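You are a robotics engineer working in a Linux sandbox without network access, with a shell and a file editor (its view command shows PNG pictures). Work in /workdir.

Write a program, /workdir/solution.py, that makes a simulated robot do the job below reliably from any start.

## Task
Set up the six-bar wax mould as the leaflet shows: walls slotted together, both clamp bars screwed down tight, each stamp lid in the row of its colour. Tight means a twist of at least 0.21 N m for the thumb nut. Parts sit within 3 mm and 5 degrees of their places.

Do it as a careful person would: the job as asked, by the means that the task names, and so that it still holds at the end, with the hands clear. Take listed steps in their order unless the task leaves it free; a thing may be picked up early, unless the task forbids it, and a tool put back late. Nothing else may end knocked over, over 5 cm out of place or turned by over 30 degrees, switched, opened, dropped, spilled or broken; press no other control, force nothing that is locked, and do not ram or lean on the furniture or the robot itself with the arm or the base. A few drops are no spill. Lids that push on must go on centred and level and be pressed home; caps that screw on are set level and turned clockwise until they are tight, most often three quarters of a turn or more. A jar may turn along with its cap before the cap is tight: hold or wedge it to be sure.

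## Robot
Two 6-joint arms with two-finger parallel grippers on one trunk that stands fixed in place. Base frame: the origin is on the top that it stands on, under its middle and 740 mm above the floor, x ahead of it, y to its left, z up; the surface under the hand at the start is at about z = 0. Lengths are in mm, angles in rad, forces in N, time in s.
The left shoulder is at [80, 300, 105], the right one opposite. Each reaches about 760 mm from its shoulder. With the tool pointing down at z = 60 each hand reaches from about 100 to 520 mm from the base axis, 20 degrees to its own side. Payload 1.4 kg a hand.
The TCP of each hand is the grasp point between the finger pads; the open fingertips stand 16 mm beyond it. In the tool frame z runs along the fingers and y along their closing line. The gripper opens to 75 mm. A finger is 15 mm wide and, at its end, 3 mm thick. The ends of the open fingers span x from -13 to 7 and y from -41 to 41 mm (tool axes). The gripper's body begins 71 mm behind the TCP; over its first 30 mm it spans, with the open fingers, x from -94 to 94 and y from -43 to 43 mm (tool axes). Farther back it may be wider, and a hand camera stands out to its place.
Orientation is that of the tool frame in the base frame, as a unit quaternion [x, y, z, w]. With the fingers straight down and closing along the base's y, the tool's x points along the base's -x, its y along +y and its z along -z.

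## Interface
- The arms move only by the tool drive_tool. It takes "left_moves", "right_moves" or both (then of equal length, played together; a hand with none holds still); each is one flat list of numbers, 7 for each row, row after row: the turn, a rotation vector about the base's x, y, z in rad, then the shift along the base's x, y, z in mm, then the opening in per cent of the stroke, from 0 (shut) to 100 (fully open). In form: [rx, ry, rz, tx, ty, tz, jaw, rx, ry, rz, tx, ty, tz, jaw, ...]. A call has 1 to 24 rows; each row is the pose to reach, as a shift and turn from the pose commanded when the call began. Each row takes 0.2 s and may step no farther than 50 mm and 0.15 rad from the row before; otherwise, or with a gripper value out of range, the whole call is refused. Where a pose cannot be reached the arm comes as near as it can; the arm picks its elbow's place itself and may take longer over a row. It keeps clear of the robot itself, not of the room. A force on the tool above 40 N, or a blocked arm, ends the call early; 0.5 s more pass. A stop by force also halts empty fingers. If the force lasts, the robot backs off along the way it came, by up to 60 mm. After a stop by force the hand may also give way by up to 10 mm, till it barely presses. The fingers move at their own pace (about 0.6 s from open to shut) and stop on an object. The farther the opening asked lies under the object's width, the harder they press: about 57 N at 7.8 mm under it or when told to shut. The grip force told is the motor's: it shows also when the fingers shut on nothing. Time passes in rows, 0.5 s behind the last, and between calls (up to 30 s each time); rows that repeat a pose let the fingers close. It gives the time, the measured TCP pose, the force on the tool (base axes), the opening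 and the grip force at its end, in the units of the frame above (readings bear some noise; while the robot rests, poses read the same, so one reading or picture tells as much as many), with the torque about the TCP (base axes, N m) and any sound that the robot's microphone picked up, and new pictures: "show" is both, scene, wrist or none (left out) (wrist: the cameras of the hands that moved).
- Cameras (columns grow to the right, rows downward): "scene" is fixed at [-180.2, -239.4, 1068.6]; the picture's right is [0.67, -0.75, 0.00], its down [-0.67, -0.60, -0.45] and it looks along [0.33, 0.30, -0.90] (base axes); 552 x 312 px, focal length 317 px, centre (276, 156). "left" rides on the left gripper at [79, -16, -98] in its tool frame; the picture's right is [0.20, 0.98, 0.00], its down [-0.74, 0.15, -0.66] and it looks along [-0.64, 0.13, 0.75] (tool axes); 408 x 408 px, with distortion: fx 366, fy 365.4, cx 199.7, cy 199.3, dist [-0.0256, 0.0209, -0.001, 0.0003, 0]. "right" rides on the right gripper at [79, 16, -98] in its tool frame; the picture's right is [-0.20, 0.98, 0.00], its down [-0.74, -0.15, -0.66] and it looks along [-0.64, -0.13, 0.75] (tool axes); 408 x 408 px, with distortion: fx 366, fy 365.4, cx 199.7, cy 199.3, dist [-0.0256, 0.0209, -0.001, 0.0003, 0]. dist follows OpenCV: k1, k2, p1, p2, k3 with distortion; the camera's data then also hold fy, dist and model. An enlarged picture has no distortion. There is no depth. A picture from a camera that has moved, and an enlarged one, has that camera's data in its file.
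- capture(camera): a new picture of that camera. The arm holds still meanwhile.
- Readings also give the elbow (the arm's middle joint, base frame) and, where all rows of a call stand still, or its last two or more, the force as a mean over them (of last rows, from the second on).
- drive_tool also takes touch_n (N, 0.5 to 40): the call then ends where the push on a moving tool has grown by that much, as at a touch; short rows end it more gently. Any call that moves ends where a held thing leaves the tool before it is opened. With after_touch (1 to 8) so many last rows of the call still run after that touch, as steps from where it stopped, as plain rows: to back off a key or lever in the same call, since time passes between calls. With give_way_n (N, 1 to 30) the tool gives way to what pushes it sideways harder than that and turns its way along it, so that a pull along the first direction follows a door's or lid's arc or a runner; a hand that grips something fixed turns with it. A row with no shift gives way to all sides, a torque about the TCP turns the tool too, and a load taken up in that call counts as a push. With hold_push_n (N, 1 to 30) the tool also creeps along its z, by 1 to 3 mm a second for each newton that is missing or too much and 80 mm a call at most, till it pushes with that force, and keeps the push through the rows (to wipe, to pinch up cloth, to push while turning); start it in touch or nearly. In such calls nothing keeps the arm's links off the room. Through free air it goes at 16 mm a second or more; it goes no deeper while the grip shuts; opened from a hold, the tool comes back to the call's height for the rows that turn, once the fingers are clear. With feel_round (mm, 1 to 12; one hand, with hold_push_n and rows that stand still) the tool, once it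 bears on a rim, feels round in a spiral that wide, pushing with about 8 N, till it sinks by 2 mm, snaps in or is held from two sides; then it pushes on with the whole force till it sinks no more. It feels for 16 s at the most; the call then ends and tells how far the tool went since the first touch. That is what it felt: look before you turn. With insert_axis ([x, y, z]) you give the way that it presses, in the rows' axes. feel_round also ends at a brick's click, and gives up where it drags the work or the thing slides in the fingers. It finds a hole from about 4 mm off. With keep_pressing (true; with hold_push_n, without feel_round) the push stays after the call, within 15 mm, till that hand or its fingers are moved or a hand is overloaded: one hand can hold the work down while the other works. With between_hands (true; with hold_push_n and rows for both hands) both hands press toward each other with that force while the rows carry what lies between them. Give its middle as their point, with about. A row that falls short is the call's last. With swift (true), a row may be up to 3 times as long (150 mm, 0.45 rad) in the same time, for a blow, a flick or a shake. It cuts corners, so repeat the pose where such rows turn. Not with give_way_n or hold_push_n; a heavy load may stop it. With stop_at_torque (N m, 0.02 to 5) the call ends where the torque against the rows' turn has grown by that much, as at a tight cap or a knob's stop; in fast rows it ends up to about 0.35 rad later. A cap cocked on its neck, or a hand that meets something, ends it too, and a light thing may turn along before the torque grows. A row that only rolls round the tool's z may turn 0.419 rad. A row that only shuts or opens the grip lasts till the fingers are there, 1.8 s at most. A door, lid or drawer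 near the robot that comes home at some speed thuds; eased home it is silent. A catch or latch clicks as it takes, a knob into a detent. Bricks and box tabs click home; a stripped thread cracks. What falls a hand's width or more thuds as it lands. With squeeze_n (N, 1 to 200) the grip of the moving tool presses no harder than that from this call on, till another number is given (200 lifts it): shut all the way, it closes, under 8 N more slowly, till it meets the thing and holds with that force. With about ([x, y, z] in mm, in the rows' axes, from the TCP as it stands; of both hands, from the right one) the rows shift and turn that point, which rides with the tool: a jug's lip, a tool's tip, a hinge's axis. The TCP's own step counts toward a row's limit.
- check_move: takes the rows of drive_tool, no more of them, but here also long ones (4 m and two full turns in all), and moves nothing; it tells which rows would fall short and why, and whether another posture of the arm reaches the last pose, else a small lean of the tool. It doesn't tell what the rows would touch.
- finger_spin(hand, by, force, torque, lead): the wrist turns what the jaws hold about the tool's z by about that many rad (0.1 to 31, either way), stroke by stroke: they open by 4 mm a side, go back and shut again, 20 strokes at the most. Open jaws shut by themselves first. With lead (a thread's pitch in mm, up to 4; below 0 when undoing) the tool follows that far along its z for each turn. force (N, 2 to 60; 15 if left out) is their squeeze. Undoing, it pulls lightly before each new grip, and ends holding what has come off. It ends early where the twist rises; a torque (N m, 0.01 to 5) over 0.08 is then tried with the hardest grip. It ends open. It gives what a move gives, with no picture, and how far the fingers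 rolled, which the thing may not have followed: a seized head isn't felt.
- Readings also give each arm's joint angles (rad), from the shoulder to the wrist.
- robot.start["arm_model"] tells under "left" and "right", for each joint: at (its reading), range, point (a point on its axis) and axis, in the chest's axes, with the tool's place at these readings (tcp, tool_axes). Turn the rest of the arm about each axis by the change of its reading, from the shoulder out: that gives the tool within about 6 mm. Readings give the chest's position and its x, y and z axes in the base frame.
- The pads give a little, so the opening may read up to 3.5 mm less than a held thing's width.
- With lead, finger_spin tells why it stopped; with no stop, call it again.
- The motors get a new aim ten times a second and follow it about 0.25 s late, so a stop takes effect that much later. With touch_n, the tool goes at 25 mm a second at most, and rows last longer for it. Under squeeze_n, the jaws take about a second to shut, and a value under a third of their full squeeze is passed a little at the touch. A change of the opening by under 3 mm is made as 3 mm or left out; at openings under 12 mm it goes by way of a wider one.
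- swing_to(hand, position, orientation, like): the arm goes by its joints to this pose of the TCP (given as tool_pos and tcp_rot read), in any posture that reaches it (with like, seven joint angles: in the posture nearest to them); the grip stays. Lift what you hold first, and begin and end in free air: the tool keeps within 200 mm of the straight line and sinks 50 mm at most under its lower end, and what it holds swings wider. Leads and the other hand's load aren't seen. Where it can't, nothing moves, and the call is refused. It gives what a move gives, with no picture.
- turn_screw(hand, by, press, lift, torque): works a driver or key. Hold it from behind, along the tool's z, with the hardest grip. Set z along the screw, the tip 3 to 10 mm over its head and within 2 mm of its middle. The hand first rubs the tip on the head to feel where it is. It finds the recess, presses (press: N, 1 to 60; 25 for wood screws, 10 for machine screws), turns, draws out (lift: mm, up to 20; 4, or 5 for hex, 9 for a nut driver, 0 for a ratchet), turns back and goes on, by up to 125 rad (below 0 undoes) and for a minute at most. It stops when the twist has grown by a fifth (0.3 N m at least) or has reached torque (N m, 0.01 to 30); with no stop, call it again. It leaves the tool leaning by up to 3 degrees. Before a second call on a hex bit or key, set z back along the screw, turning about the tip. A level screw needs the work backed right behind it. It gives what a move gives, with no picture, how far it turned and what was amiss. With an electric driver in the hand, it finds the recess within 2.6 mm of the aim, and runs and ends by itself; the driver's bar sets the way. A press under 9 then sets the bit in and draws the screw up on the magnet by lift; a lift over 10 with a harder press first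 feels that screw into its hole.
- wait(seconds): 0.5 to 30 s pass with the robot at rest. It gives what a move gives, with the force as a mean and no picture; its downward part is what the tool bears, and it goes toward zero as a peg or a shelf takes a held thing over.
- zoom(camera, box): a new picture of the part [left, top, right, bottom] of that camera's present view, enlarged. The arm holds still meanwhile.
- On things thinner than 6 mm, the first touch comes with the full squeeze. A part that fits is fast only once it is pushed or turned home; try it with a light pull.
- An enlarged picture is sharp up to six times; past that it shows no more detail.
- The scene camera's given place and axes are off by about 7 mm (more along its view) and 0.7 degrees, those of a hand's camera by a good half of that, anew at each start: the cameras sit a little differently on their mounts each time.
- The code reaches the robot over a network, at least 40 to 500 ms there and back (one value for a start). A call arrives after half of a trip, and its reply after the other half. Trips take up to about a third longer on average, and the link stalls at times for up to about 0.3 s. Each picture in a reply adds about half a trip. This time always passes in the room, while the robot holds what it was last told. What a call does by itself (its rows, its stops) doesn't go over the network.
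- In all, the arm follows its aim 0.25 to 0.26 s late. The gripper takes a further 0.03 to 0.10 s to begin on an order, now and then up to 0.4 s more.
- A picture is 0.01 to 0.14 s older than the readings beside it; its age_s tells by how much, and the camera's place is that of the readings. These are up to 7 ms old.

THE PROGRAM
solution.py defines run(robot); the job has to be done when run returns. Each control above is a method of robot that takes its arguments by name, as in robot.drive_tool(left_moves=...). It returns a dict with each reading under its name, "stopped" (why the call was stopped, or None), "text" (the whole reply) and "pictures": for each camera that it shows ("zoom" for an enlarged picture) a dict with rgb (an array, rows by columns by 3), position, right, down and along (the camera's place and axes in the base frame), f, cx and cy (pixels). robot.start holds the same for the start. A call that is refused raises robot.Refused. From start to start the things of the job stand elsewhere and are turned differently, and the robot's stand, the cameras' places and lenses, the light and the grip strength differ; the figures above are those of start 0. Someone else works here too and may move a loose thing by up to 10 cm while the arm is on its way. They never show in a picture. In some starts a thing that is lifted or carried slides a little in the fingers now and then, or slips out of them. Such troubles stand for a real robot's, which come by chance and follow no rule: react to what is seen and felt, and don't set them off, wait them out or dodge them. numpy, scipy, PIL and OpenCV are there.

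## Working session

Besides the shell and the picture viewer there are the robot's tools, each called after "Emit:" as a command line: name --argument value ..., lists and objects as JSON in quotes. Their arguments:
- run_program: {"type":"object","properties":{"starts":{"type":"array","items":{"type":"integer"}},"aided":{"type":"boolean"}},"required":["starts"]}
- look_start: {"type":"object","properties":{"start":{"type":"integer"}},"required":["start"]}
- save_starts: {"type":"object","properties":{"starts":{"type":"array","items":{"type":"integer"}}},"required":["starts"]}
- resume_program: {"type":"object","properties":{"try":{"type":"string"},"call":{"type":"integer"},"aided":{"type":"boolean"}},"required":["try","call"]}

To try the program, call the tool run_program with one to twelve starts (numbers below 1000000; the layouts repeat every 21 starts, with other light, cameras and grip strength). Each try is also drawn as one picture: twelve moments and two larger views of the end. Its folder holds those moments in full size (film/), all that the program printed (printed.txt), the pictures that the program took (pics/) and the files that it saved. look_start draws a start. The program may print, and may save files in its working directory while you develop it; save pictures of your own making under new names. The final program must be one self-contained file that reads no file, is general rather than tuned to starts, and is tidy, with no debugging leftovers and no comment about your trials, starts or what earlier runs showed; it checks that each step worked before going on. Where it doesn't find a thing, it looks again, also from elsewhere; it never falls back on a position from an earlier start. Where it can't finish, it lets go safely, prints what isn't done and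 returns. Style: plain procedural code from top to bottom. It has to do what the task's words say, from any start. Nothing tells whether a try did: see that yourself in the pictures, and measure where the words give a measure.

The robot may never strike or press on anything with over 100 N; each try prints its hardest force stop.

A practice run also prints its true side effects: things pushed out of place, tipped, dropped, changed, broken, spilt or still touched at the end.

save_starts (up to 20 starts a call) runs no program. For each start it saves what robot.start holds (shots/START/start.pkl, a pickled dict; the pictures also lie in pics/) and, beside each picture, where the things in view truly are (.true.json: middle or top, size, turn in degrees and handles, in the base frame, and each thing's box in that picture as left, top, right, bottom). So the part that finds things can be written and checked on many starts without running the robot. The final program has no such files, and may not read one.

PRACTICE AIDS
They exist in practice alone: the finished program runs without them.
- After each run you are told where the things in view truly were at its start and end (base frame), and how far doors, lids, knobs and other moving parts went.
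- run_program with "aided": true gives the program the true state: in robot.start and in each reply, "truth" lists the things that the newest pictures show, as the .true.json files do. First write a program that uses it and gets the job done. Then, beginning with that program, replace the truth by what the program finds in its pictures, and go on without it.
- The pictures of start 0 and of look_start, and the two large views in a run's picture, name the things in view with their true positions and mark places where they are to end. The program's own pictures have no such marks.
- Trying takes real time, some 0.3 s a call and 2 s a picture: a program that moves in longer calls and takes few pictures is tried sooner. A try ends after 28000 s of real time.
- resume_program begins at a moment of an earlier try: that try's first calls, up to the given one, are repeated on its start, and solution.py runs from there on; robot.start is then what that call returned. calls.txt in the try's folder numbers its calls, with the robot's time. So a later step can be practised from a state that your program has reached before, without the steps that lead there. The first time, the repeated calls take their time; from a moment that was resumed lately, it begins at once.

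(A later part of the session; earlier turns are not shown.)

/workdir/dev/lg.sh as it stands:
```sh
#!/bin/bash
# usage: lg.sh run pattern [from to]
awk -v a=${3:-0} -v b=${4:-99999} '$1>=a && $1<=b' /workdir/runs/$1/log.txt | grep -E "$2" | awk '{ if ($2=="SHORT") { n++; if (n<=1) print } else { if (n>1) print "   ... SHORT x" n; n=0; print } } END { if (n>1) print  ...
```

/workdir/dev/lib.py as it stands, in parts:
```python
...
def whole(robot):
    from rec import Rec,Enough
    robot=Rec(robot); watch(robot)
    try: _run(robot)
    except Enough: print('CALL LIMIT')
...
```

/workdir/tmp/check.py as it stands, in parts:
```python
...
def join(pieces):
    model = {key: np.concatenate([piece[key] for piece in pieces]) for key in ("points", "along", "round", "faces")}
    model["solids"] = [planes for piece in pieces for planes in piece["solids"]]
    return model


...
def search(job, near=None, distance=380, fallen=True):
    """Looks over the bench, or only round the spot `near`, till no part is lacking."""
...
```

View /workdir/tmp/a.png

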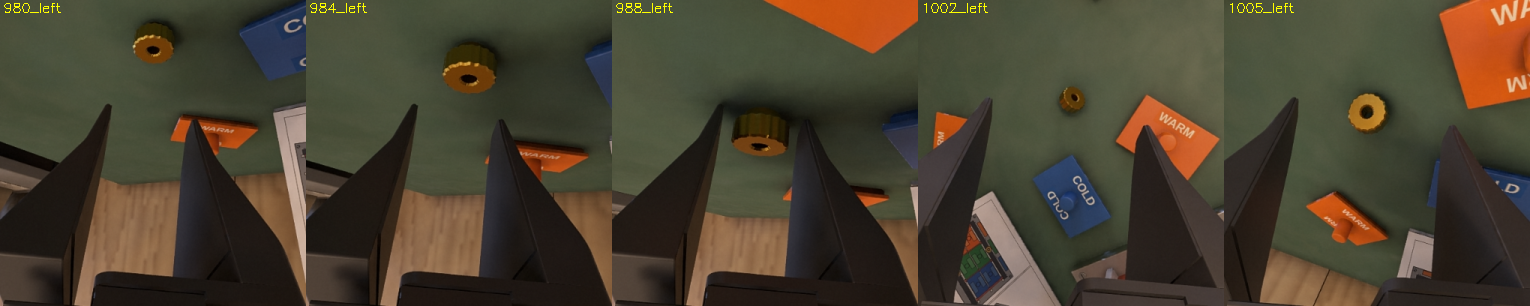

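```bash
cd /workdir && sed -n 1,40p src/c_models.py; sed -n 135,175p src/c_models.py; sed -n 1,14p src/j_plan.py; sed -n 27,36p src/j_plan.py; sed -n 100,183p src/j_plan.py; sed -n 945,975p runs/074_start641865/calls.txt | tr '\n' ';'
```

```text
# ---------------------------------------------------------------- models of the parts

def edge(start, end, face_a=UP, face_b=UP, rounded=False):
    """Sample points of one edge, with the normals of the two faces that meet there."""
    start, end = np.array(start, float), np.array(end, float)
    length = np.linalg.norm(end - start)
    margin = 0.7 if length > 4 else 0.0
    count = max(int(length / 0.7), 1)
    step = (end - start) * (1 - 2 * margin / length) / count
    points = start + (end - start) * margin / length + step * (np.arange(count)[:, None] + 0.5)
    return {"points": points, "along": np.tile(step, (count, 1)), "round": np.full(count, rounded),
            "faces": np.tile(np.array([face_a, face_b], float), (count, 1, 1)), "solids": []}


def solid(corners, shrink=0.25):
    """A convex piece that hides what lies behind it."""
    planes = np.unique(ConvexHull(corners).equations.round(5), axis=0) + [0, 0, 0, shrink]
    return {"points": np.zeros((0, 3)), "along": np.zeros((0, 3)), "round": np.zeros(0, bool),
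            "faces": np.zeros((0, 2, 3)), "solids": [planes]}


def corners_of(xs, ys, zs):
    return np.array([(x, y, z) for x in xs for y in ys for z in zs], float)


def block(xs, ys, zs):
    return solid(corners_of(xs, ys, zs))


def join(pieces):
    model = {key: np.concatenate([piece[key] for piece in pieces]) for key in ("points", "along", "round", "faces")}
    model["solids"] = [planes for piece in pieces for planes in piece["solids"]]
    return model


def placed(model, T):
    turn = T[:3, :3].T
    solids = [np.column_stack([p[:, :3] @ turn, p[:, 3] - p[:, :3] @ turn @ T[:3, 3]]) for p in model["solids"]]
    return {"points": carry(T, model["points"]), "along": model["along"] @ turn, "round": model["round"],


def nut_model():
    head = prism(circle(13.85), 6.2, 16, True)
    chamfer = head["faces"][:, 1, 2] > 0.5
    outward = head["faces"][chamfer, 0]
    head["faces"][chamfer, 1] = outward / np.linalg.norm(outward, axis=1, keepdims=True) + UP
    body = solid([(*point, z) for point in circle(13.85, count=10) for z in (5, 16)])
    return join([head, body, drawn(circle(12.85), 17), drawn(circle(4.5), 16.2)])


def lid_model():
    return join([prism(oblong(43.5, 30), 6, 10), block((-43.5, 43.5), (-30, 30), (6, 10)), peg(9, 10, 31.5)])


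MODELS = {"plate": plate_model(), "long wall": long_wall_model(), "short wall": short_wall_model(),
          "bar": bar_model(), "nut": nut_model(), "lid": lid_model()}
WALLS = ("long wall", "short wall")

# A part that has fallen over counts as a kind of its own; this gives the part, and its pose in that kind's frame.
FALLEN = {"flat long wall": ("long wall", pose((0, -17, 4), (-np.pi / 2, 0, 0))),
          "flat short wall": ("short wall", pose((0, -14, 4), (-np.pi / 2, 0, 0))),
          "upturned nut": ("nut", pose((0, 0, 17), (np.pi, 0, 0))),
          "rolled nut": ("nut", pose((-11.6, 0, 13.6), (0, np.pi / 2, 0)))}
COLLAR = join([peg(9, 0, 6.2, rims=(True, False)), placed(drawn(circle(4.5), 0), pose(turn=(np.pi, 0, 0)))])
MODELS |= {kind: placed(join([MODELS[part]] + [COLLAR] * (part == "nut")), T) for kind, (part, T) in FALLEN.items()}

# The least turn about the upright, in degrees, after which a kind looks the same.
SYMMETRY = dict.fromkeys(MODELS, 180) | dict.fromkeys(FALLEN, 360) | {"nut": 15, "upturned nut": 15}

# The width of each kind between the pads.
WIDTHS = {"long wall": 8.0, "short wall": 8.0, "bar": 20.0, "nut": 27.0, "lid": 17.5,
          "flat long wall": 34.0, "flat short wall": 28.0, "upturned nut": 27.0, "rolled nut": 27.0}


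def part_of(kind):
    return FALLEN[kind][0] if kind in FALLEN else kind


def twins(kind, T):
    """The poses that look the same as T."""


# ---------------------------------------------------------------- choosing how to move a part

TIP_HEIGHTS = {"long wall": 12.0, "short wall": 12.0, "bar": 4.5, "nut": 5.5, "lid": 13.5,
               "flat long wall": 2.0, "flat short wall": 2.0, "upturned nut": 2.0, "rolled nut": 5.0}
GRIP_SPOTS = {"long wall": (0, 12, 25, 65, 80, 100), "short wall": (0, 22, 31.5, 40, 76), "bar": (0, 7, 14, 45, 80),
              "flat long wall": (20, 70, 90), "flat short wall": (31.5,), "rolled nut": (0,)}
PAD = np.array([-1.5, 0.0, 9.0])
BANKS = {"long wall": (15, 25, 33, 40, 46), "short wall": (15, 25, 33, 40, 46), "nut": (5, 10)}
GAPE, RELAY_COST = 12.0, 4.0


@cache
def opening_for(kind, bank=0.0):
    return WIDTHS[kind] + GAPE + 15 * abs(np.sin(bank))


def tipped(kind, T, bank):
    """Where a part that stands at T gets to when pads that lean across it by `bank` close on it."""
    height = 3 + (opening_for(kind, bank) / 2 + 3) * abs(np.sin(bank))
    return T @ pose((0, 0, height), (bank, 0, 0)) @ pose((0, 0, -TIP_HEIGHTS[kind]))


def taking(job, thing, worst):
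    """The efforts of taking the thing; where that is hard, the hand may lean across a nut or a wall on the bench."""
    kind = thing["kind"]
    poses = twins(kind, thing["T"])
    if kind in WALLS and any(other["kind"] in FALLEN for other in job["things"]):
        poses += [raised(T, 6) for T in poses]
    takes = efforts(job, thing, poses, opening_for(kind) - 2, 3, bold=True)
    strike_refused(job, kind, takes, worst)
    for bank in np.array(BANKS.get(kind, ())) * DEG:
        hard = takes["least"].min() > 1.3 + bank / (15 * DEG) or np.isfinite(takes["table"]).sum() < 6
        if thing["level"] == 0 and hard:
            leans = [tipped(kind, T, side * bank) for T in poses for side in (1, -1)]
            leaning = efforts(job, thing, leans, opening_for(kind, bank) - 2, 3, bold=True)
            leaning["table"] += bank / (15 * DEG) + RELAY_COST * (kind == "nut")
            strike_refused(job, kind, leaning, worst)
            takes = {"poses": takes["poses"] + leans, "table": np.dstack([takes["table"], leaning["table"]]),
                     "least": np.minimum(takes["least"], leaning["least"])}
    return takes


def putting(job, thing, goal):
    """The efforts of putting the thing into the mould; a nut needs room to be turned clockwise."""
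    kind = thing["kind"]
    poses = twins(kind, job["plate"] @ goal)
    opening = WIDTHS[kind] + (10 if kind == "nut" else 4)
    puts = efforts(job, thing, [raised(T, 5 * (kind == "bar")) for T in poses], opening, 12)
    if kind == "nut":
        runs = np.cumprod([np.isfinite(np.roll(puts["table"], step, axis=2)) for step in range(1, 9)], axis=0).sum(0)
        puts["table"] += np.where(runs >= 3, 12 / np.maximum(runs, 1) - 1.5, np.inf)
    return dict(puts, poses=poses, least=puts["table"].min(2))


def righting(job, thing):
    """The efforts of setting a fallen nut down a quarter turn nearer to upright; a flat wall is handed over instead."""
    kind = thing["kind"]
    if part_of(kind) in WALLS:
        table = np.zeros((len(HANDS), len(grasps(kind)), 1))
        return {"poses": [thing["T"]], "table": table, "least": table[..., 0]}
    rolls = [pose(turn=(0, angle * DEG, 0)) for angle in ((-80,) if kind == "rolled nut" else (-80, 80))]
    rolls = [raised(roll, -carry(roll, part_points(kind))[:, 2].min()) for roll in rolls]
    spots = [spot for hand in HANDS for spot in islice(free_spots(job, dict(thing, kind="nut"), [hand]), 2)]
    poses = [T @ roll for spot in spots for T in twins("nut", spot)[::2] for roll in rolls]
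    steep = [abs(grasp[2, 0]) > 0.5 for grasp, _ in grasps(kind)]
    return efforts(job, thing, poses, opening_for(kind) - 2, 8, steep)


def best_move(job, thing, takes, puts):
    """The cheapest way to take the thing and put it down with one grasp."""
    totals = takes["least"] + puts["least"] + [cost for _, cost in grasps(thing["kind"])]
    hand, index = np.unravel_index(np.argmin(totals), totals.shape)
    start, end = (side["poses"][np.argmin(side["table"][hand, index])] for side in (takes, puts))
    twin = min(twins(thing["kind"], thing["T"]), key=lambda T: np.linalg.norm(gap(T, start)[3:]))
    return {"cost": totals.min(), "thing": thing, "arm": job["arms"][hand], "start": twin, "end": end, "relay": False,
            "grasp": inverse(twin) @ start @ grasps(thing["kind"])[index][0]}


def free_spots(job, thing, hands):
    """Poses on the bench with room round the thing, the handiest for these hands first."""
    kind = thing["kind"]
    others = [other for other in job["things"] + job["fixtures"] if other is not thing]
    boxes, points = TRUNK + boxes_of(others), part_points(kind) * [1, 1, 0]
    corner = np.maximum(job["plate"][:2, 3] - (350, 560), (20, -np.inf))
    cells = corners_of(np.arange(0, 500, 20), np.arange(-600, 601, 20), (0,))
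    strain = sum((np.linalg.norm(cells - foot(hand) * [1, 1, 0], axis=1) - 310) ** 2 for hand in hands)
    found = []
    for cell, yaw in product(cells[np.argsort(strain)], range(0, SYMMETRY[kind], 30)):
        T = flat(*cell, yaw * DEG)
        fresh = all(np.linalg.norm(gap(T, other) * [1, 1, 1, 200, 200, 200]) > 50 for other in found)
        if fresh and (carry(T, points)[:, :2] > corner).all() and distances(carry(T, points), boxes).min() > 22:
            found.append(T)
            yield T


def relays(job, thing, takes, puts):
    """Moves to free spots from which the thing is then put in, each with the cost of both moves."""
    options = []
    hands = [HANDS[np.argmin(side["least"].min(1))] for side in (takes, puts)]
    for spot in islice(free_spots(job, thing, hands), 14):
        wanted = np.isfinite(takes["least"]) | np.isfinite(puts["least"])
        there = efforts(job, thing, twins(thing["kind"], spot), opening_for(thing["kind"]) - 2, 8, wanted)
        first, second = best_move(job, thing, takes, there), best_move(job, thing, there, puts)
        options.append(dict(first, cost=first["cost"] + second["cost"] + RELAY_COST, relay=True))
    return options

945 2055.3 s capture;946 2061.3 s drive_tool;947 2062.6 s wait;948 2062.9 s capture;949 2067.8 s drive_tool;950 2069.1 s wait;951 2069.4 s capture;952 2074.4 s drive_tool;953 2075.7 s wait;954 2076.0 s capture;955 2081.3 s drive_tool;956 2082.6 s wait;957 2082.9 s capture;958 2086.8 s drive_tool;959 2088.1 s wait;960 2088.4 s capture;961 2090.9 s drive_tool;962 2092.2 s wait;963 2092.5 s capture;964 2095.9 s drive_tool;965 2097.2 s wait;966 2097.6 s capture;967 2101.0 s drive_tool;968 2102.3 s wait;969 2102.6 s capture;970 2106.6 s drive_tool;971 2107.9 s wait;972 2108.3 s capture;973 2114.4 s drive_tool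;974 2115.7 s wait;975 2116.0 s capture;
```

```bash
cd /workdir && cat src/i_survey.py; sed -n 48,160p src/h_spot.py
```

```text
# ---------------------------------------------------------------- taking stock of the bench

# How well the edges, the colours and the two together must agree for a sighting to count.
SURE = {"long wall": (0.62, 0.3, 1.1), "short wall": (0.62, 0.45, 1.25), "bar": (0.67, 0.5, 1.35),
        "nut": (0.6, 0.55, 1.44), "lid": (0.62, 0.5, 1.3),
        "flat long wall": (0.62, 0.5, 1.3), "flat short wall": (0.62, 0.5, 1.3),
        "upturned nut": (0.6, 0.55, 1.44), "rolled nut": (0.52, 0.6, 1.3)}
RACK_FLOOR, RACK_TOP = 4.0, 11.0


def furnish(job, leaflets):
    poses = [(kind, job["plate"]) for kind in ("plate", "rack", "room")] + [("leaflet", T @ LEANING) for T in leaflets]
    job["fixtures"] = [{"kind": kind, "T": T} for kind, T in poses]


def fixtures(job, *kinds):
    return [fixture for fixture in job["fixtures"] if fixture["kind"] in kinds]


def fence(job):
    """Stands in for the leaflet till that is found."""
    return [flat(job["plate"][0, 3] + 130, y) for y in (-400, 0, 400)]


def suppose(job, plate):
    """Starts afresh from this place of the plate."""
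    believe(job, np.pad([*plate[:2, 3], yaw_of(plate)], (0, len(ERROR_SCATTER) - 3)), ERROR_SCATTER)
    furnish(job, fence(job))


def learn_arm(job, arm):
    """Looks at the plate from three sides. Returns the views that showed it."""
    views = (view_of(job, arm, carry(job["plate"], (x, y, 0))) for x, y in ((0, 0), (-30, 50), (20, -80)))
    return [view for view in views if view is not None and sight_mould(job, view) is not None]


def find_plate(job):
    """Looks over the bench till a view shows the plate. Returns close views of it."""
    for x, y in ((350, 130), (350, -100), (350, 330), (250, 0), (450, 100), (350, -330)):
        arm = job["arms"][0 if y >= 0 else 1]
        suppose(job, flat(300, 0))
        view = view_of(job, arm, (x, y, 0), (520, 450, 380))
        for guess, _ in [] if view is None else list(candidates(view, "plate", LOOKS["plate"][0], []))[:2]:
            suppose(job, guess)
            views = [] if sight_mould(job, hang(view)) is None else learn_arm(job, arm)
            if len(views) >= 2:
                return views + learn_arm(job, other_arm(job, arm))
    return []


def shown(view, cells, margin):
    """Which cells of the bench the view shows well, with this much around them."""
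    screens = [(block(*np.outer(half, (-1, 1))), T) for T, half in TRUNK]
    ray = view["T"][:3, 3] - cells
    seen = (np.linalg.norm(ray, axis=1) < 620) & (ray[:, 2] > 0.6 * np.linalg.norm(ray, axis=1))
    for step in oblong(margin, margin):
        seen &= in_sight(view, cells + [*step, 0], screens)
    return seen


def tour(job, views=(), near=None, margin=25, distance=380):
    """Yields new views till these and `views` have shown all of the bench within reach; `near` comes first."""
    cells = carry(job["plate"], corners_of(np.arange(-470, 340, 40), np.arange(-680, 681, 40), (10,)))
    free = distances(cells, TRUNK + boxes_of(fixtures(job, "plate"))) > margin
    cells = cells[free & (np.min([np.linalg.norm(cells - foot(hand), axis=1) for hand in HANDS], axis=0) < 740)]
    for view in views:
        cells = cells[~shown(view, cells, margin)]
    target = np.array([300.0, -1.0, 0.0]) if near is None else near
    while len(cells):
        apart = np.linalg.norm(cells[:, None] - cells, axis=2)
        worth = (apart < 130).sum(1) - np.linalg.norm(cells - (target if near is None else near), axis=1) / 12
        worth += 100 * ((cells[:, 1] >= 0) == (target[1] >= 0)) * (near is None)
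        index = np.argmax(worth)
        target = cells[index]
        view = view_of(job, job["arms"][0 if target[1] >= 0 else 1], target, (distance, *VIEW_DISTANCES))
        done = apart[index] < 60
        if view is not None:
            sight_mould(job, view)
            done |= shown(view, cells, margin)
            yield view
        cells = cells[~done]


def lacking(job):
    """The kinds and colours of which not all parts have a known place."""
    have = [(part_of(thing["kind"]), thing["colours"]) for thing in job["things"]]
    return [(kind, colours) for kind, count in STOCK.items() for colours in LOOKS[kind]
            if have.count((kind, colours)) < count // len(LOOKS[kind])]


def forget(job, things):
    job["things"] = [thing for thing in job["things"] if not any(thing is other for other in things)]


def suits(view, thing, T, known=()):
    """How well the view's colours suit the thing at T."""
    field = field_of(view, thing["colours"], known)
    return match(view, field, PATTERNS[thing["kind"]], np.array([[*T[:3, 3], yaw_of(T)]]))[0]


def level_of(job, kind, T):
    """The height of what a part at T stands on: the bench, the rack or the floor of a slot in it."""
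    if distances(T[None, :3, 3] * [1, 1, 0], boxes_of(fixtures(job, "rack")))[0] > 0:
        return 0.0
    return RACK_FLOOR if kind in WALLS else RACK_TOP


def sightings(job, view, kind, colours):
    """The parts of this kind that the view shows for sure, each with a measure of how well."""
    known, (least_met, least_suit, least_sum) = job["things"] + fixtures(job, "plate", "leaflet"), SURE[kind]
    height = RACK_FLOOR / 2 if kind in WALLS else RACK_TOP / 2 if part_of(kind) in WALLS else 0.0
    for guess, _ in candidates(view, kind, colours, known, height, 0.85 * least_suit):
        for yaw in range(0, SYMMETRY[kind], 180):
            found = fit_part([view], kind, guess @ flat(0, 0, 0, yaw * DEG))
            level = level_of(job, kind, found["T"])
            thing = {"kind": kind, "colours": colours, "T": levelled(found["T"], level), "level": level, "set": False}
            suit = suits(view, thing, found["T"], known)
            note_sighting(kind, found, suit)
            on_bench = abs((inverse(job["plate"]) @ found["T"])[1, 3]) < 620
            sure = found["met"] > least_met and suit > least_suit and found["met"] + suit > least_sum
            if on_bench and sure and found["loose"] < 1.7:
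                yield found["met"] + suit - found["loose"] / 4, thing


def ends_agree(job, views, thing):
    """By how much all views suit a long wall better where it was seen than one notch farther along."""
    places = np.array([[*carry(thing["T"], (x, 0, 0)), yaw_of(thing["T"])] for x in (0, -90, 90)])
    fields = (field_of(view, thing["colours"], fixtures(job, "plate", "leaflet")) for view in views)
    suit = sum(np.maximum(match(view, field, PATTERNS[thing["kind"]], places), 0) for view, field in zip(views, fields))
    return suit[0] - suit[1:].max()


def take_stock(job, views, fallen=False):
    """Adds the lacking parts that the views show to the known ones. Returns these."""
    wanted = [(kind, colours) for part, colours in lacking(job) for kind in SURE
              if kind == part or (fallen and part_of(kind) == part)]
    seen = [sighting for view in views for sought in wanted for sighting in sightings(job, hang(view), *sought)]
    ends = [ends_agree(job, views, thing) if part_of(thing["kind"]) == "long wall" else 0.5 for _, thing in seen]
    seen = [(merit + min(end, 0.5), thing) for (merit, thing), end in zip(seen, ends) if end > 0.03]
    count = len(job["things"])
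    for _, thing in sorted(seen, key=lambda sighting: -sighting[0]):
        core = carry(thing["T"], part_points(thing["kind"]) * [0.8, 0.2, 0.5])
        if (part_of(thing["kind"]), thing["colours"]) in lacking(job):
            if distances(core, TRUNK + boxes_of(job["things"] + fixtures(job, "plate", "leaflet"))).min() > 6:
                job["things"].append(thing)
    return job["things"][count:]


def check_nut(job, arm, nut):
    """Looks closely from the side how a nut lies, and forgets it if it isn't there."""
    way = nut["T"][:3, 3] - foot(arm["hand"])
    view = view_of(job, arm, nut["T"][:3, 3], (170, 210, 260), np.arctan2(way[1], way[0]))
    if view is not None:
        fits = {kind: fit_part([view], kind, nut["T"], 5) for kind in ("nut", "upturned nut", nut["kind"])}
        note_("way up", [(kind, round(found["met"], 2)) for kind, found in fits.items()])
        nut["kind"] = max(fits, key=lambda kind: fits[kind]["met"])
        if fits[nut["kind"]]["met"] < 0.65 or suits(view, nut, fits[nut["kind"]]["T"]) < 0.3:
            forget(job, [nut])


def search(job, near=None, distance=380, fallen=True):
    """Looks over the bench, or only round the spot `near`, till no part is lacking."""
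    views = tour(job, near=near, margin=40, distance=distance)
    if near is not None:
        arms = sorted(job["arms"], key=lambda arm: np.linalg.norm(tool_of(arm)[:3, 3] - near))
        views = islice(chain(filter(None, (view_of(job, arm, near, (330, 380, 280, 450)) for arm in arms)), views), 6)
    for view in views if lacking(job) else ():
        for thing in take_stock(job, [view], fallen):
            if part_of(thing["kind"]) == "nut":
                check_nut(job, view["arm"], thing)
            note_("found", thing["kind"], thing["T"][:3, 3], yaw_of(thing["T"]) / DEG)
        if not lacking(job):
            break


def find_leaflet(job, views):
    """Finds the card that leans behind the plate, so that the arms keep clear of it."""
    fields = [(view, field_of(hang(view), LOOKS["leaflet"][0], fixtures(job, "plate"))) for view in views]
    places = np.random.default_rng(0).uniform([110, -300, 0, -0.2], [300, 300, 0, 0.2], (1500, 4))
    place, score = climb(lambda tried: sum(match(view, field, PATTERNS["leaflet"], tried) for view, field in fields),
                         places + [*job["plate"][:3, 3], 0], [15, 40, 0, 0.05])
    if score > 0.4:
        furnish(job, [flat(*place)])


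def read_labels(job, views):
    """The colours of the lids that the labels ask for, row by row."""
    votes = np.zeros((len(ROWS), len(LOOKS["lid"])))
    for view, (row, y), (column, colours) in product(views, enumerate(ROWS), enumerate(LOOKS["lid"])):
        points = carry(job["plate"], frame_points(5, 30, PLATE_TOP) + [LABEL_X, y, 0])
        pixels = np.rint(project(view, points[in_sight(view, points, [])])).astype(int)
        votes[row, column] += np.isin(NAMES[colours_of(view)[pixels[:, 1], pixels[:, 0]]], colours).sum()
    return [LOOKS["lid"][column] for column in linear_sum_assignment(-votes)[1]]


def survey(job):
    """Finds the plate, the leaflet and the parts. False without the plate."""
    for arm in job["arms"]:
        if not find_mount(job, arm):
            park(job, arm)
            find_mount(job, arm)
    views = find_plate(job)
    if not views:
        return False
    views += list(tour(job, views))
    furnish(job, fence(job))
    find_leaflet(job, views)
    take_stock(job, views)
    job["rows"] = read_labels(job, views)
    note_views(job, views)
    search(job, fallen=False)
    return True
    return frame_points(half_x - margin, max(half_y - margin, 1), z), frame_points(half_x + margin, half_y + margin, z)


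def rings(*sizes):
    return [np.pad(circle(radius, count=20), ((0, 0), (0, 1)), constant_values=z) for radius, z in sizes]


LEANING = pose(turn=(0, 30 * DEG, 0))
CARD = LEANING @ pose((0, 0, 151.5), (0, -np.pi / 2, 0))
CARD_RIMS = [pattern(151.5, 206, 0, margin) for margin in (2, 5, 10)]
PATTERNS = {"plate": pattern(109.5, 164.7, 16, 9), "bar": pattern(147, 10, 12, 5), "lid": pattern(43.5, 30, 10, 4),
            "long wall": pattern(151, 4, 34, 5), "short wall": pattern(89, 4, 25, 5),
            "nut": rings((9, 15), (22, 10)), "upturned nut": rings((9, 10), (22, 6)),
            "rolled nut": pattern(8, 13, 16, 5),
            "flat long wall": pattern(151, 17, 8, 5), "flat short wall": pattern(89, 14, 8, 6),
            "leaflet": [carry(CARD, np.vstack(side)) for side in zip(*CARD_RIMS)]}


def paint(field, view, corners):
    """Blanks the picture of a convex body."""
    if (carry(inverse(view["T"]), corners)[:, 2] > 10).all():
        pixels = np.clip(project(view, corners), -3000, 3000).astype(np.int32)
        cv2.fillConvexPoly(field, cv2.convexHull(pixels), 0)


def field_of(view, colours, known=()):
    """1 where the view shows these colours, -1 where others, 0 where the hand or a known thing is."""
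    field = np.where(np.isin(NAMES, colours)[colours_of(view)], 1, -1).astype(np.float32)
    if "open" not in view:
        grid = np.stack(np.meshgrid(*(np.arange(1.5, size, 4) for size in view["size"])), -1)
        rays = np.concatenate([(grid - view["centre"]) / view["f"], np.ones_like(grid[..., :1])], -1)
        ends = carry(view["T"], 400 * rays.reshape(-1, 3))
        shut = hidden(view["T"][:3, 3], ends, view["blind"]).reshape(grid.shape[:2])
        shut = cv2.resize(shut.astype(np.uint8), tuple(view["size"]), interpolation=cv2.INTER_NEAREST)
        view["open"] = 1 - cv2.dilate(shut, np.ones((5, 5)))
    for thing in known:
        for size in BOXES[thing["kind"]]:
            paint(field, view, carry(thing["T"], corners_of(*(np.add(side, (-2, 2)) for side in size))))
    return field * view["open"]


def match(view, field, points, places):
    """For each place (x, y, z, yaw): the mean of the field inside the pattern less that outside, halved."""
    score = 0
    cos, sin = np.cos(places[:, 3:]), np.sin(places[:, 3:])
    for sign, (x, y, z) in zip((0.5, -0.5), (part.T for part in points)):
        world = np.stack([cos * x - sin * y, sin * x + cos * y, z + 0 * cos], -1) + places[:, None, :3]
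        pixels = np.clip(project(view, world), -10, 5000).astype(np.float32)
        score = score + sign * cv2.remap(field, pixels, None, cv2.INTER_LINEAR).mean(1)
    return score


def turned(points, angles):
    x, y = points.T
    return np.column_stack([x * np.cos(angles) - y * np.sin(angles), x * np.sin(angles) + y * np.cos(angles)])


def climb(score_of, places, stride):
    """Improves the best of these places by ever smaller random steps. Returns one place and its score."""
    random = np.random.default_rng(1)
    for shrink in (1, 0.7, 0.5, 0.3, 0.2, 0.1):
        best = places[np.argsort(-score_of(places))[:40]]
        steps = random.standard_normal((600, 4)) * random.uniform(0, shrink, (600, 4)) * stride
        starts = np.repeat(best, 15, axis=0)
        steps[:, :2] = turned(steps[:, :2], starts[:, 3])
        places = np.vstack([best, starts + steps])
    score = score_of(places)
    return places[np.argmax(score)], score.max()


def candidates(view, kind, colours, known, level=0.0, least=0.3):
    """Places where the colours of the view suit this kind of part, best first."""
    random, points = np.random.default_rng(0), PATTERNS[kind]
    field, size = field_of(view, colours, known), np.abs(points[0]).max(0)
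    for _ in range(6):
        seeds = np.argwhere(cv2.erode(field, np.ones((3, 3))) > 0)[:, ::-1]
        if len(seeds) < 30:
            return
        spots = on_level(view, seeds[random.integers(len(seeds), size=5000)], size[2] + level)
        yaws = random.uniform(-1, 1, 5000) * (0.3 if kind == "plate" else np.pi / 2)
        inside = turned(random.uniform(-1, 1, (5000, 2)) * size[:2], yaws)
        places = np.column_stack([spots[:, :2] + inside, np.full(5000, level), yaws])
        place, score = climb(lambda tried: match(view, field, points, tried), places,
                             [size[0] / 2, size[1] / 3 + 3, 0, 8 / size[0]])
        if score < least:
            return
        T = flat(*place)
        yield T, score
        paint(field, view, carry(T, np.vstack([points[1], points[1] * [1, 1, 0]])))


def fit_part(views, kind, guess, shift=4.0, turn=3.0, others=()):
    """Fits a part that stands on the table or in the rack."""
    turn *= {"nut": 0, "upturned nut": 0, "rolled nut": 4}.get(kind, 1)
    doubts = doubt(guess, guess, [shift, shift, min(shift, 2.5)], [0.35, 0.35, turn])
    found = fit(views, MODELS[kind], guess, doubts, [(SKIRT, guess)] * (kind in WALLS) + list(others))
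    found["loose"] = np.sqrt(np.linalg.eigvalsh(found["cov"][:2, :2]).max())
    return found
```

```bash
cd /workdir && cat > solution.py <<'E'
import sys; sys.path.insert(0,'/workdir/dev')
import lib, rec
rec.Rec.limit=1150
def run(robot): lib.whole(robot)
E
sed -n '/^def whole/,/^def /p;/^def note_outcome/,/^def /p;/^def note_sighting/,/^def /p' dev/lib.py; grep -n "rolled nut" src/*.py | cut -c1-140 | grep -v "^src/[chij]"; sed -n '/^def part_points/,/^def /p;/^BOXES/,/^$/p' src/*.py; sed -n '/^def holds/,/^def load_of/p' src/f_move.py
```

```text
def note_sighting(kind,found,suit):
    if DEV['on'] and (kind in FALLEN or DEV.get('sight')): note_('sighting',kind,found['T'][:3,3].round(),'yaw %.0f met %.2f suit %.2f loose %.1f'%(yaw_of(found['T'])/DEG,found['met'],suit,found['loose']))
def note_views(job,views):
def note_outcome(job,m,o):
    k=m['thing']['kind']; tr=[(x['centre'],x['yaw'],x['tilt']) for x in job['robot'].seen if KIND.get(x['name'])==part_of(k) and np.linalg.norm(np.array(x['centre'][:2])-m['end'][:2,3])<30]
    note_('OUTCOME',o,tr)
    if not o and not (m['relay'] and o is False): print(job['robot'].n,k,'outcome',o,tr)
def carry_on(robot,ck,pk=False):
def whole(robot):
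    from rec import Rec,Enough
    robot=Rec(robot); watch(robot)
    try: _run(robot)
    except Enough: print('CALL LIMIT')
TW=[]
def note_twist(t): TW.append(t)
src/e_room.py:68:    "rolled nut": [((-5.4, 5.4), (-12, 12), (0, 27)), ((-11.6, 0), (-7, 7), (6, 21))],
BOXES = {
    "plate": [((-109.5, 109.5), (-164.7, 164.7), (0, PLATE_TOP)),
              *(((x - 4, x + 4), (-4, 4), (0, STUD_TOP)) for x in STUDS)],
    "rack": [((-186, 138), (188, 446), (0, 9))],
    "leaflet": [((0, 130), (-208, 208), (0, 306))],
    "room": [((400, 900), (-2000, 2000), (0, 2000)), ((-2000, 2000), (740, 1200), (0, 2000))],
    "long wall": [((-151, 151), (-4, 4), (0, 34))],
    "short wall": [((-89, 89), (-4, 4), (0, 22)), ((-67.4, 67.4), (-4, 4), (0, 28))],
    "bar": [((-147, 147), (-10, 10), (0, 12))],
    "nut": [((-12, 12), (-12, 12), (0, 17))],
    "lid": [((-43.5, 43.5), (-30, 30), (0, 10)), ((-9, 9), (-9, 9), (0, 32))],
    "flat long wall": [((-151, 151), (-17, 17), (0, 8))],
    "flat short wall": [((-89, 89), (-14, 14), (0, 8))],
    "upturned nut": [((-12, 12), (-12, 12), (0, 11)), ((-7, 7), (-7, 7), (0, 17))],
    "rolled nut": [((-5.4, 5.4), (-12, 12), (0, 27)), ((-11.6, 0), (-7, 7), (6, 21))],
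}
BENCH = box(np.eye(4), (-2000, 2000), (-2000, 2000), (-500, 0))
TRUNK = [box(np.eye(4), (-48, 42), (-45, 45), (0, 85)), rod((0, 0, 85), (-158, 0, 548), 28)]
TRUNK += [box(pose(foot(hand)), (-42, 42), (-side, side), (-105, top))
          for hand in HANDS for side, top in ((44, 55), (65, -55), (85, -75), (102, -95))]

def part_points(kind):
    sides = [[np.linspace(a, b, 2 + int((b - a) / 25)) for a, b in size] for size in BOXES[kind]]
    return np.vstack([corners_of(*side) for side in sides])


def distances(points, boxes):
def holds(arm, kind):
    return abs(arm["opening"] - WIDTHS[kind] + 0.8) < 3.3


def dropped(arm):
    return arm["held"] is not None and not holds(arm, arm["held"]["kind"])


def load_of(arm):
```

Emit:
run_program --starts '[641865]' --aided true

```text
start 641865: the program ran to its end; ended at 2056 s after 1150 calls; force stops 0; side effects: none; picture: runs/075_start641865/film.png
truly, at the start (base frame, mm): long mould wall middle [376.0, 412.0, 21.0], turned 0.0 degrees; long mould wall middle [376.0, 448.0, 21.0], turned 0.0 degrees; long mould wall middle [376.0, 484.0, 21.0], turned 0.0 degrees; short mould wall middle [195.0, 479.0, 14.0], turned 90.0 degrees; short mould wall middle [524.0, 248.0, 14.0], turned -86.0 degrees; short mould wall middle [376.0, 592.0, 18.0], turned 0.0 degrees; short mould wall middle [425.0, 728.0, 14.0], turned -38.0 degrees; clamp bar middle [207.0, 194.0, 6.0], turned -92.0 degrees; clamp bar middle [254.0, 187.0, 6.0], turned -90.0 degrees; stamp lid middle [465.0, -47.0, 16.0], turned -87.0 degrees; stamp lid middle [120.0, 108.0, 16.0], turned -74.0 degrees; stamp lid middle [308.0, -273.0, 16.0], turned 102.0 degrees; stamp lid middle [71.0, -137.0, 16.0], turned -152.0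 degrees; stamp lid middle [339.0, -57.0, 16.0], turned -62.0 degrees; stamp lid middle [576.0, -173.0, 16.0], turned -131.0 degrees; thumb nut middle [417.0, -143.0, 9.0], turned 167.0 degrees
truly, at the end (base frame, mm): long mould wall middle [464.0, 200.0, 27.0], turned 90.0 degrees; long mould wall middle [401.0, 200.0, 27.0], turned -90.0 degrees; long mould wall middle [338.0, 200.0, 27.0], turned -90.0 degrees; short mould wall middle [502.0, 227.0, 20.0], turned -76.0 degrees; short mould wall middle [400.0, 155.0, 30.0], turned 0.0 degrees; short mould wall middle [401.0, 245.0, 34.0], turned 180.0 degrees; clamp bar middle [207.0, 194.0, 6.0], turned -92.0 degrees; clamp bar middle [254.0, 187.0, 6.0], turned -90.0 degrees; stamp lid middle [465.0, -47.0, 16.0], turned -87.0 degrees; stamp lid middle [120.0, 108.0, 16.0], turned -74.0 degrees; stamp lid middle [308.0, -273.0, 16.0], turned 102.0 degrees; stamp lid middle [71.0, -137.0, 16.0], turned -152.0 degrees; stamp lid middle [576.0, -173.0, 16.0], turned -131.0 degrees; thumb nut middle [417.0, -143.0, 9.0], turned 167.0 degrees; thumb nut middle [234.0, -39.0, 9.0], turned 11.0 degrees; leaflet middle [650.0, 113.0, 133.0], turned -89.0 degrees
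362 STOPPED drive_tool stopped in row 6 (left hand): the held thing left the tool; the commanded pose is now the measured one
364 short wall outcome None []
CALL LIMIT
```

```bash
cd /workdir; W=170 dev/lg.sh 075_start641865 "MOVE|OUTCOME|found|BARRED|NOPATH|gripped|SHORT|way up|seen|FORCE|STOPPED" 300 1200 | cut -c1-170 | head -60
```

```text
310   seen 0.96 0.97 158 [-0.17  0.12 -0.05] top 0.0
310   OUTCOME True [([400.0, 65.0, 30.0], 0.0, 0)]
310   MOVE short wall [377. 594.] -> [  0. -45.]  cost 0.9 left spot -34 tilt 5 bank 0 head 360 t 184
322   gripped 7.6
342   seen 0.94 0.97 161 [-0.56  0.13  0.12] top 0.2
342   OUTCOME True [([400.0, 155.0, 30.0], 0.0, 0)]
342   MOVE short wall [525. 249.] -> [ 0. 45.]  cost 1.6 left spot -34 tilt 5 bank 0 head 94 t 227
360   gripped 7.6
362 STOPPED stopped in row 6 (left hand): the held thing left the tool; the commanded pose is now the measured one
362   SHORT stopped in row 6 (left hand): the held thing left the tool; the commanded pose is now the measured one [] [-0.16  0.21  1.58  1.19  0.01  0.4 ] [-0.12  0.5   
364   OUTCOME None []
389   MOVE short wall [424. 732.] -> [ 0. 45.]  cost 3.4 left spot 20 tilt 5 bank -15 head 143 t 280
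403   gripped 7.3
424   seen 0.89 0.92 166 [-0.27  2.51  1.6 ] top 2.3
424   OUTCOME True [([401.0, 245.0, 34.0], 180.0, 3)]
```

View /workdir/runs/075_start641865/film.png

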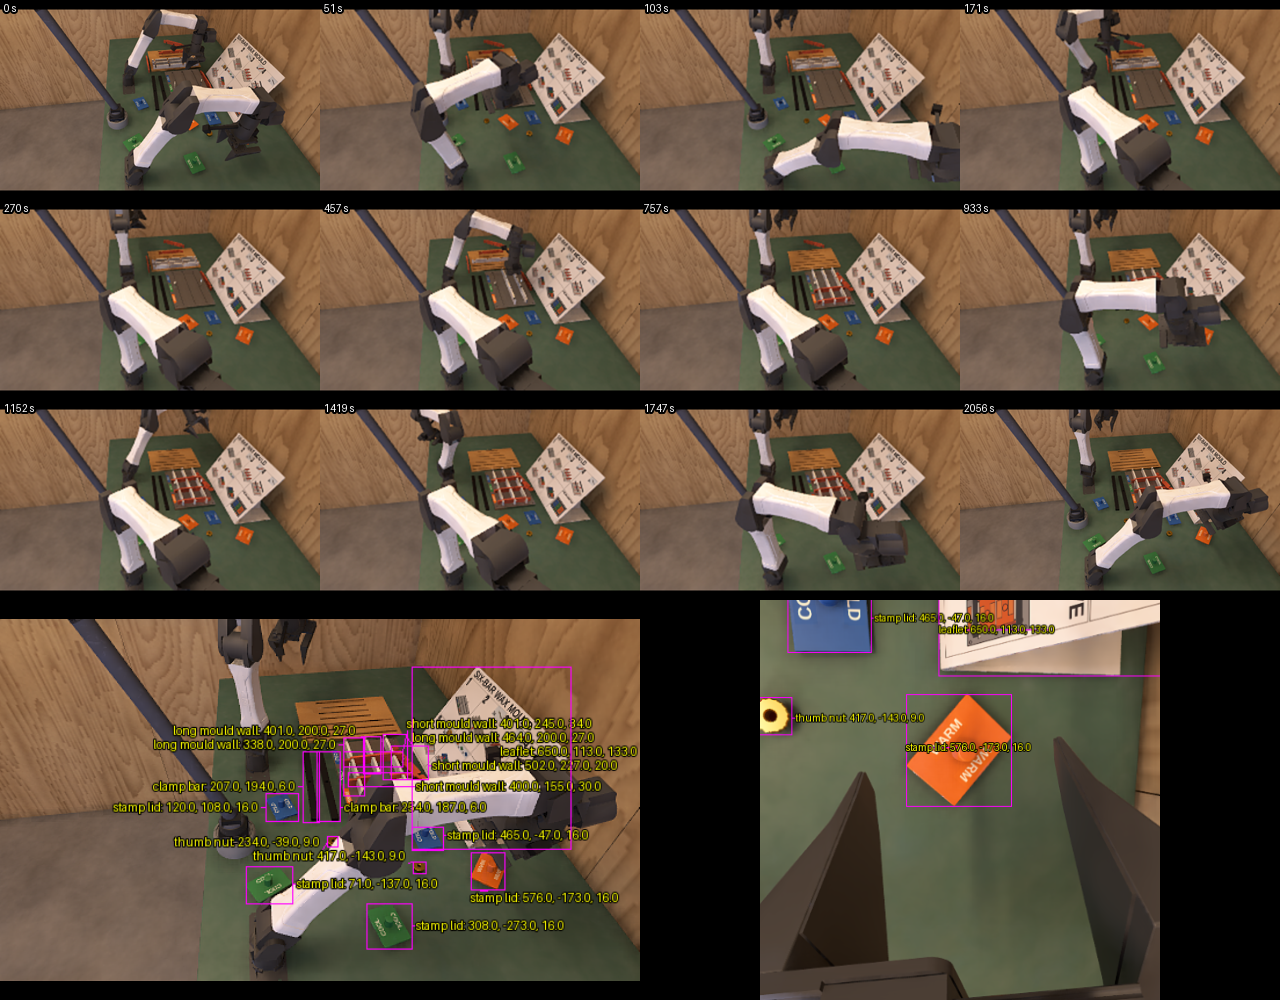

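```bash
cd /workdir && python3 - <<'E'
import glob,re,os
tot=0; seen=set()
for r in sorted(glob.glob('runs/0[4-7]*_start*')):
    f=r+'/log.txt'
    if not os.path.exists(f): continue
    L=open(f).read().split('\n')
    moves=[l for l in L if 'MOVE' in l]
    if len(moves)>=12: tot+=1
    for i,l in enumerate(L):
        if 'STOPPED' in l and 'left the tool' in l:
            mv=[x for x in L[:i] if 'MOVE' in x]
            g=[x for x in L[:i] if 'gripped' in x or ' again ' in x]
            if not mv or not g: continue
            dn=int(l.split()[0])-int(g[-1].split()[0])
            nx=[x for x in L[i:] if 'found' in x or 'MOVE' in x][:1]
            if 'nut' in mv[-1] and dn>12: continue
            print(r[5:],' '.join(mv[-1].split()[2:7]),'| +%d'%dn,re.search(r'row \d+',l).group(0),'|',' '.join(nx[0].split()[1:9]) if nx else None)
print(tot)
E
```

```text
040_start44 bar [251. 152.] -> [78. | +1 row 5 | MOVE bar [251. 152.] -> [78. 0.] cost
040_start49 lid [ 460. -261.] -> | +1 row 5 | MOVE lid [ 461. -261.] -> [ 31.5
040_start54 short wall [326. 520.] -> | +1 row 5 | MOVE short wall [372. 357.] -> [ 0.
044_start76 nut [168. 63.] -> [78. | +1 row 7 | MOVE nut [169. 63.] -> [78. 0.] cost
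046_start100 short wall [375. 360.] -> | +1 row 7 | MOVE short wall [377. 360.] -> [ 0.
046_start88 long wall [ 82. 610.] | +2 row 8 | MOVE long wall [381. 265.] -> [63. 0.]
050_start108 short wall [378. 594.] -> | +1 row 5 | found short wall [378.13 595.35 4. ] -0.5
050_start108 nut [125. 151.] -> [-78. | +1 row 6 | found nut [128.74 143.8 0. ] -32.4
050_start108 lid [ 540. -208.] -> | +1 row 9 | found lid [ 546.26 -199.22 0. ] -21.9
050_start111 long wall [378. 213.] -> | +1 row 5 | found long wall [375.82 212.57 4. ] -0.2
050_start111 short wall [378. 322.] -> | +1 row 5 | found short wall [372.15 321.84 4. ] 0.1
056_start117 long wall [377. 211.] -> | +1 row 6 | found long wall [374.21 211.85 4. ] 0.2
056_start123 long wall [380. 583.] -> | +1 row 7 | found long wall [379.52 581.87 4. ] -0.5
056_start125 nut [ 156. -144.] -> | +1 row 7 | found nut [ 153.8 -146.12 0. ] -39.6
056_start128 long wall [376. 448.] -> | +1 row 6 | found long wall [375.24 449.34 4. ] -0.1
056_start128 lid [ 619. -146.] -> | +3 row 14 | found lid [153.7 6.37 0. ] 31.0
067_start252 short wall [375. 594.] -> | +1 row 5 | found short wall [375.38 593.55 4. ] -0.2
067_start294 bar [254. 187.] -> [78. | +1 row 6 | found bar [252.38 188.84 0. ] 89.5
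067_start294 nut [235. -41.] -> [78. | +1 row 9 | found rolled nut [141.11 -51.26 0. ] -99.3
068_start319 lid [ 279. -418.] -> | +1 row 7 | found lid [ 280.27 -424.31 0. ] -84.0
069_start301 short wall [376. 430.] -> | +1 row 6 | found short wall [374.43 430.8 4. ] 0.2
069_start301 bar [176. 29.] -> [78. | +1 row 5 | found bar [170.07 17.13 0. ] -90.1
069_start332 long wall [277. 287.] -> | +1 row 5 | found long wall [275.17 287.07 4. ] -0.2
075_start641865 short wall [525. 249.] -> | +2 row 6 | MOVE short wall [424. 732.] -> [ 0.
82
```

```bash
cd /workdir && cp -r src src_074 && cat src/b_fit.py | sed -n '/^def doubt/,$p'; sed -n 1,48p src/h_spot.py; sed -n '/^def levelled/,/^def /p;/^def twins/,/^def /p' src/*.py; sed -n '/^def view_of/,$p' src/g_sight.py
```

```text
# ---------------------------------------------------------------- finding things by colour and outline

# A hue is the pair log(red / green), log(blue / green).
TABLE_HUE = np.array([-0.08, -0.29])
HUES = [("table", *TABLE_HUE), ("grey", 0.12, -0.09), ("blue", -0.3, 0.39), ("blue", -0.08, 0.2),
        ("green", -0.43, -0.54), ("green", -0.29, -0.43), ("wood", 0.42, -0.58),
        ("red", 0.87, -0.49), ("red", 0.62, -0.35), ("orange", 0.78, -0.8), ("orange", 0.8, -1.2),
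        ("brass", 0.36, -1.0), ("brass", 0.12, -0.65)]
NAMES = np.array([name for name, _, _ in HUES] + ["dark", "light"])

# For each kind, the sorts that it comes in, each with the colours that it may show.
LOOKS = {"plate": [("dark", "light")], "leaflet": [("light",)], "long wall": [("light",)],
         "short wall": [("red", "orange")], "bar": [("dark",)], "nut": [("brass", "wood", "light", "orange")],
         "lid": [("blue",), ("green",), ("orange", "red")]}
STOCK = {"long wall": 3, "short wall": 4, "bar": 2, "nut": 2, "lid": 6}

# What the rack may hide of a wall's foot.
SKIRT = block((-200, 200), (-60, 60), (-5, 6.5))


def colours_of(view):
    """The index in NAMES of each pixel's colour, with the table's green as the measure of the light."""
    if "colours" not in view:
        level = np.log(cv2.GaussianBlur(view["rgb"].astype(np.float32), (0, 0), 1.0) + 3)
        hue = level[..., ::2] - level[..., 1:2]
        warmth, green = (hue[..., 0] - hue[..., 1]) / 2, -(hue[..., 0] + hue[..., 1]) / 2
        table = (np.abs(warmth - 0.12) < 0.24) & (np.abs(green - 0.2) < 0.1) & (level[..., 1] > 3.2)
        bright = np.log(90)
        if table.mean() > 0.03:
            hue, bright = hue + TABLE_HUE - np.median(hue[table], axis=0), np.median(level[table][:, 1])
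        index = np.argmin([(hue[..., 0] - red) ** 2 + (hue[..., 1] - blue) ** 2 for _, red, blue in HUES], axis=0)
        glare = (NAMES[index] == "table") & (level[..., 1] > max(bright + 0.45, np.log(200)))
        plain = (NAMES[index] == "grey") | glare
        view["colours"] = np.where(plain, len(HUES) + (level[..., 1] > bright + 0.3), index).astype(np.uint8)
    return view["colours"]


def frame_points(half_x, half_y, z):
    """Points round an oblong, with nearly as many at its ends as along its sides."""
    sides = corners_of(np.linspace(-half_x, half_x, 14), (-half_y, half_y), (z,))
    return np.vstack([sides, corners_of((-half_x, half_x), np.linspace(-half_y, half_y, 8)[1:-1], (z,))])


def pattern(half_x, half_y, z, margin):
    """Points just inside a part's top face, and points just outside it."""
    return frame_points(half_x - margin, max(half_y - margin, 1), z), frame_points(half_x + margin, half_y + margin, z)
def levelled(T, z):
    return flat(T[0, 3], T[1, 3], z, yaw_of(T))


def doubt(T, about, shift, turn):
def twins(kind, T):
    """The poses that look the same as T."""
    return [T @ flat(0, 0, 0, turn * DEG) for turn in range(0, 360, SYMMETRY[kind])]



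# ---------------------------------------------------------------- the arms' geometry

HANDS = ("left", "right")
SIDE = {"left": 1.0, "right": -1.0}
UPPER_ARM, FOREARM, CRANK, WRIST, OFFSET, HAND = 264.0, 252.24, 0.2402, 74.0, 44.0, 166.3
LOWEST = np.array([-2.5, -1.45, 0.10, -1.46, -1.45, -1.98])
HIGHEST = np.array([2.5, 2.0, 2.95, 1.46, 1.45, 1.98])
TUCKED = np.array([0.0, -0.1, 1.5, 1.3, 0.0, 0.0])
DOWN = np.diag([-1.0, 1.0, -1.0, 1.0])


def foot(hand):
def view_of(job, arm, target, distances=VIEW_DISTANCES, across=None):
    """Goes to where the camera shows the target, and looks. None if there is no such place."""
    for q in islice(viewpoints(job, arm, target, distances, across), 3):
        if travel(job, arm, q):
            set_jaw(job, arm, 75)
            return look(job, arm)
    return None
```

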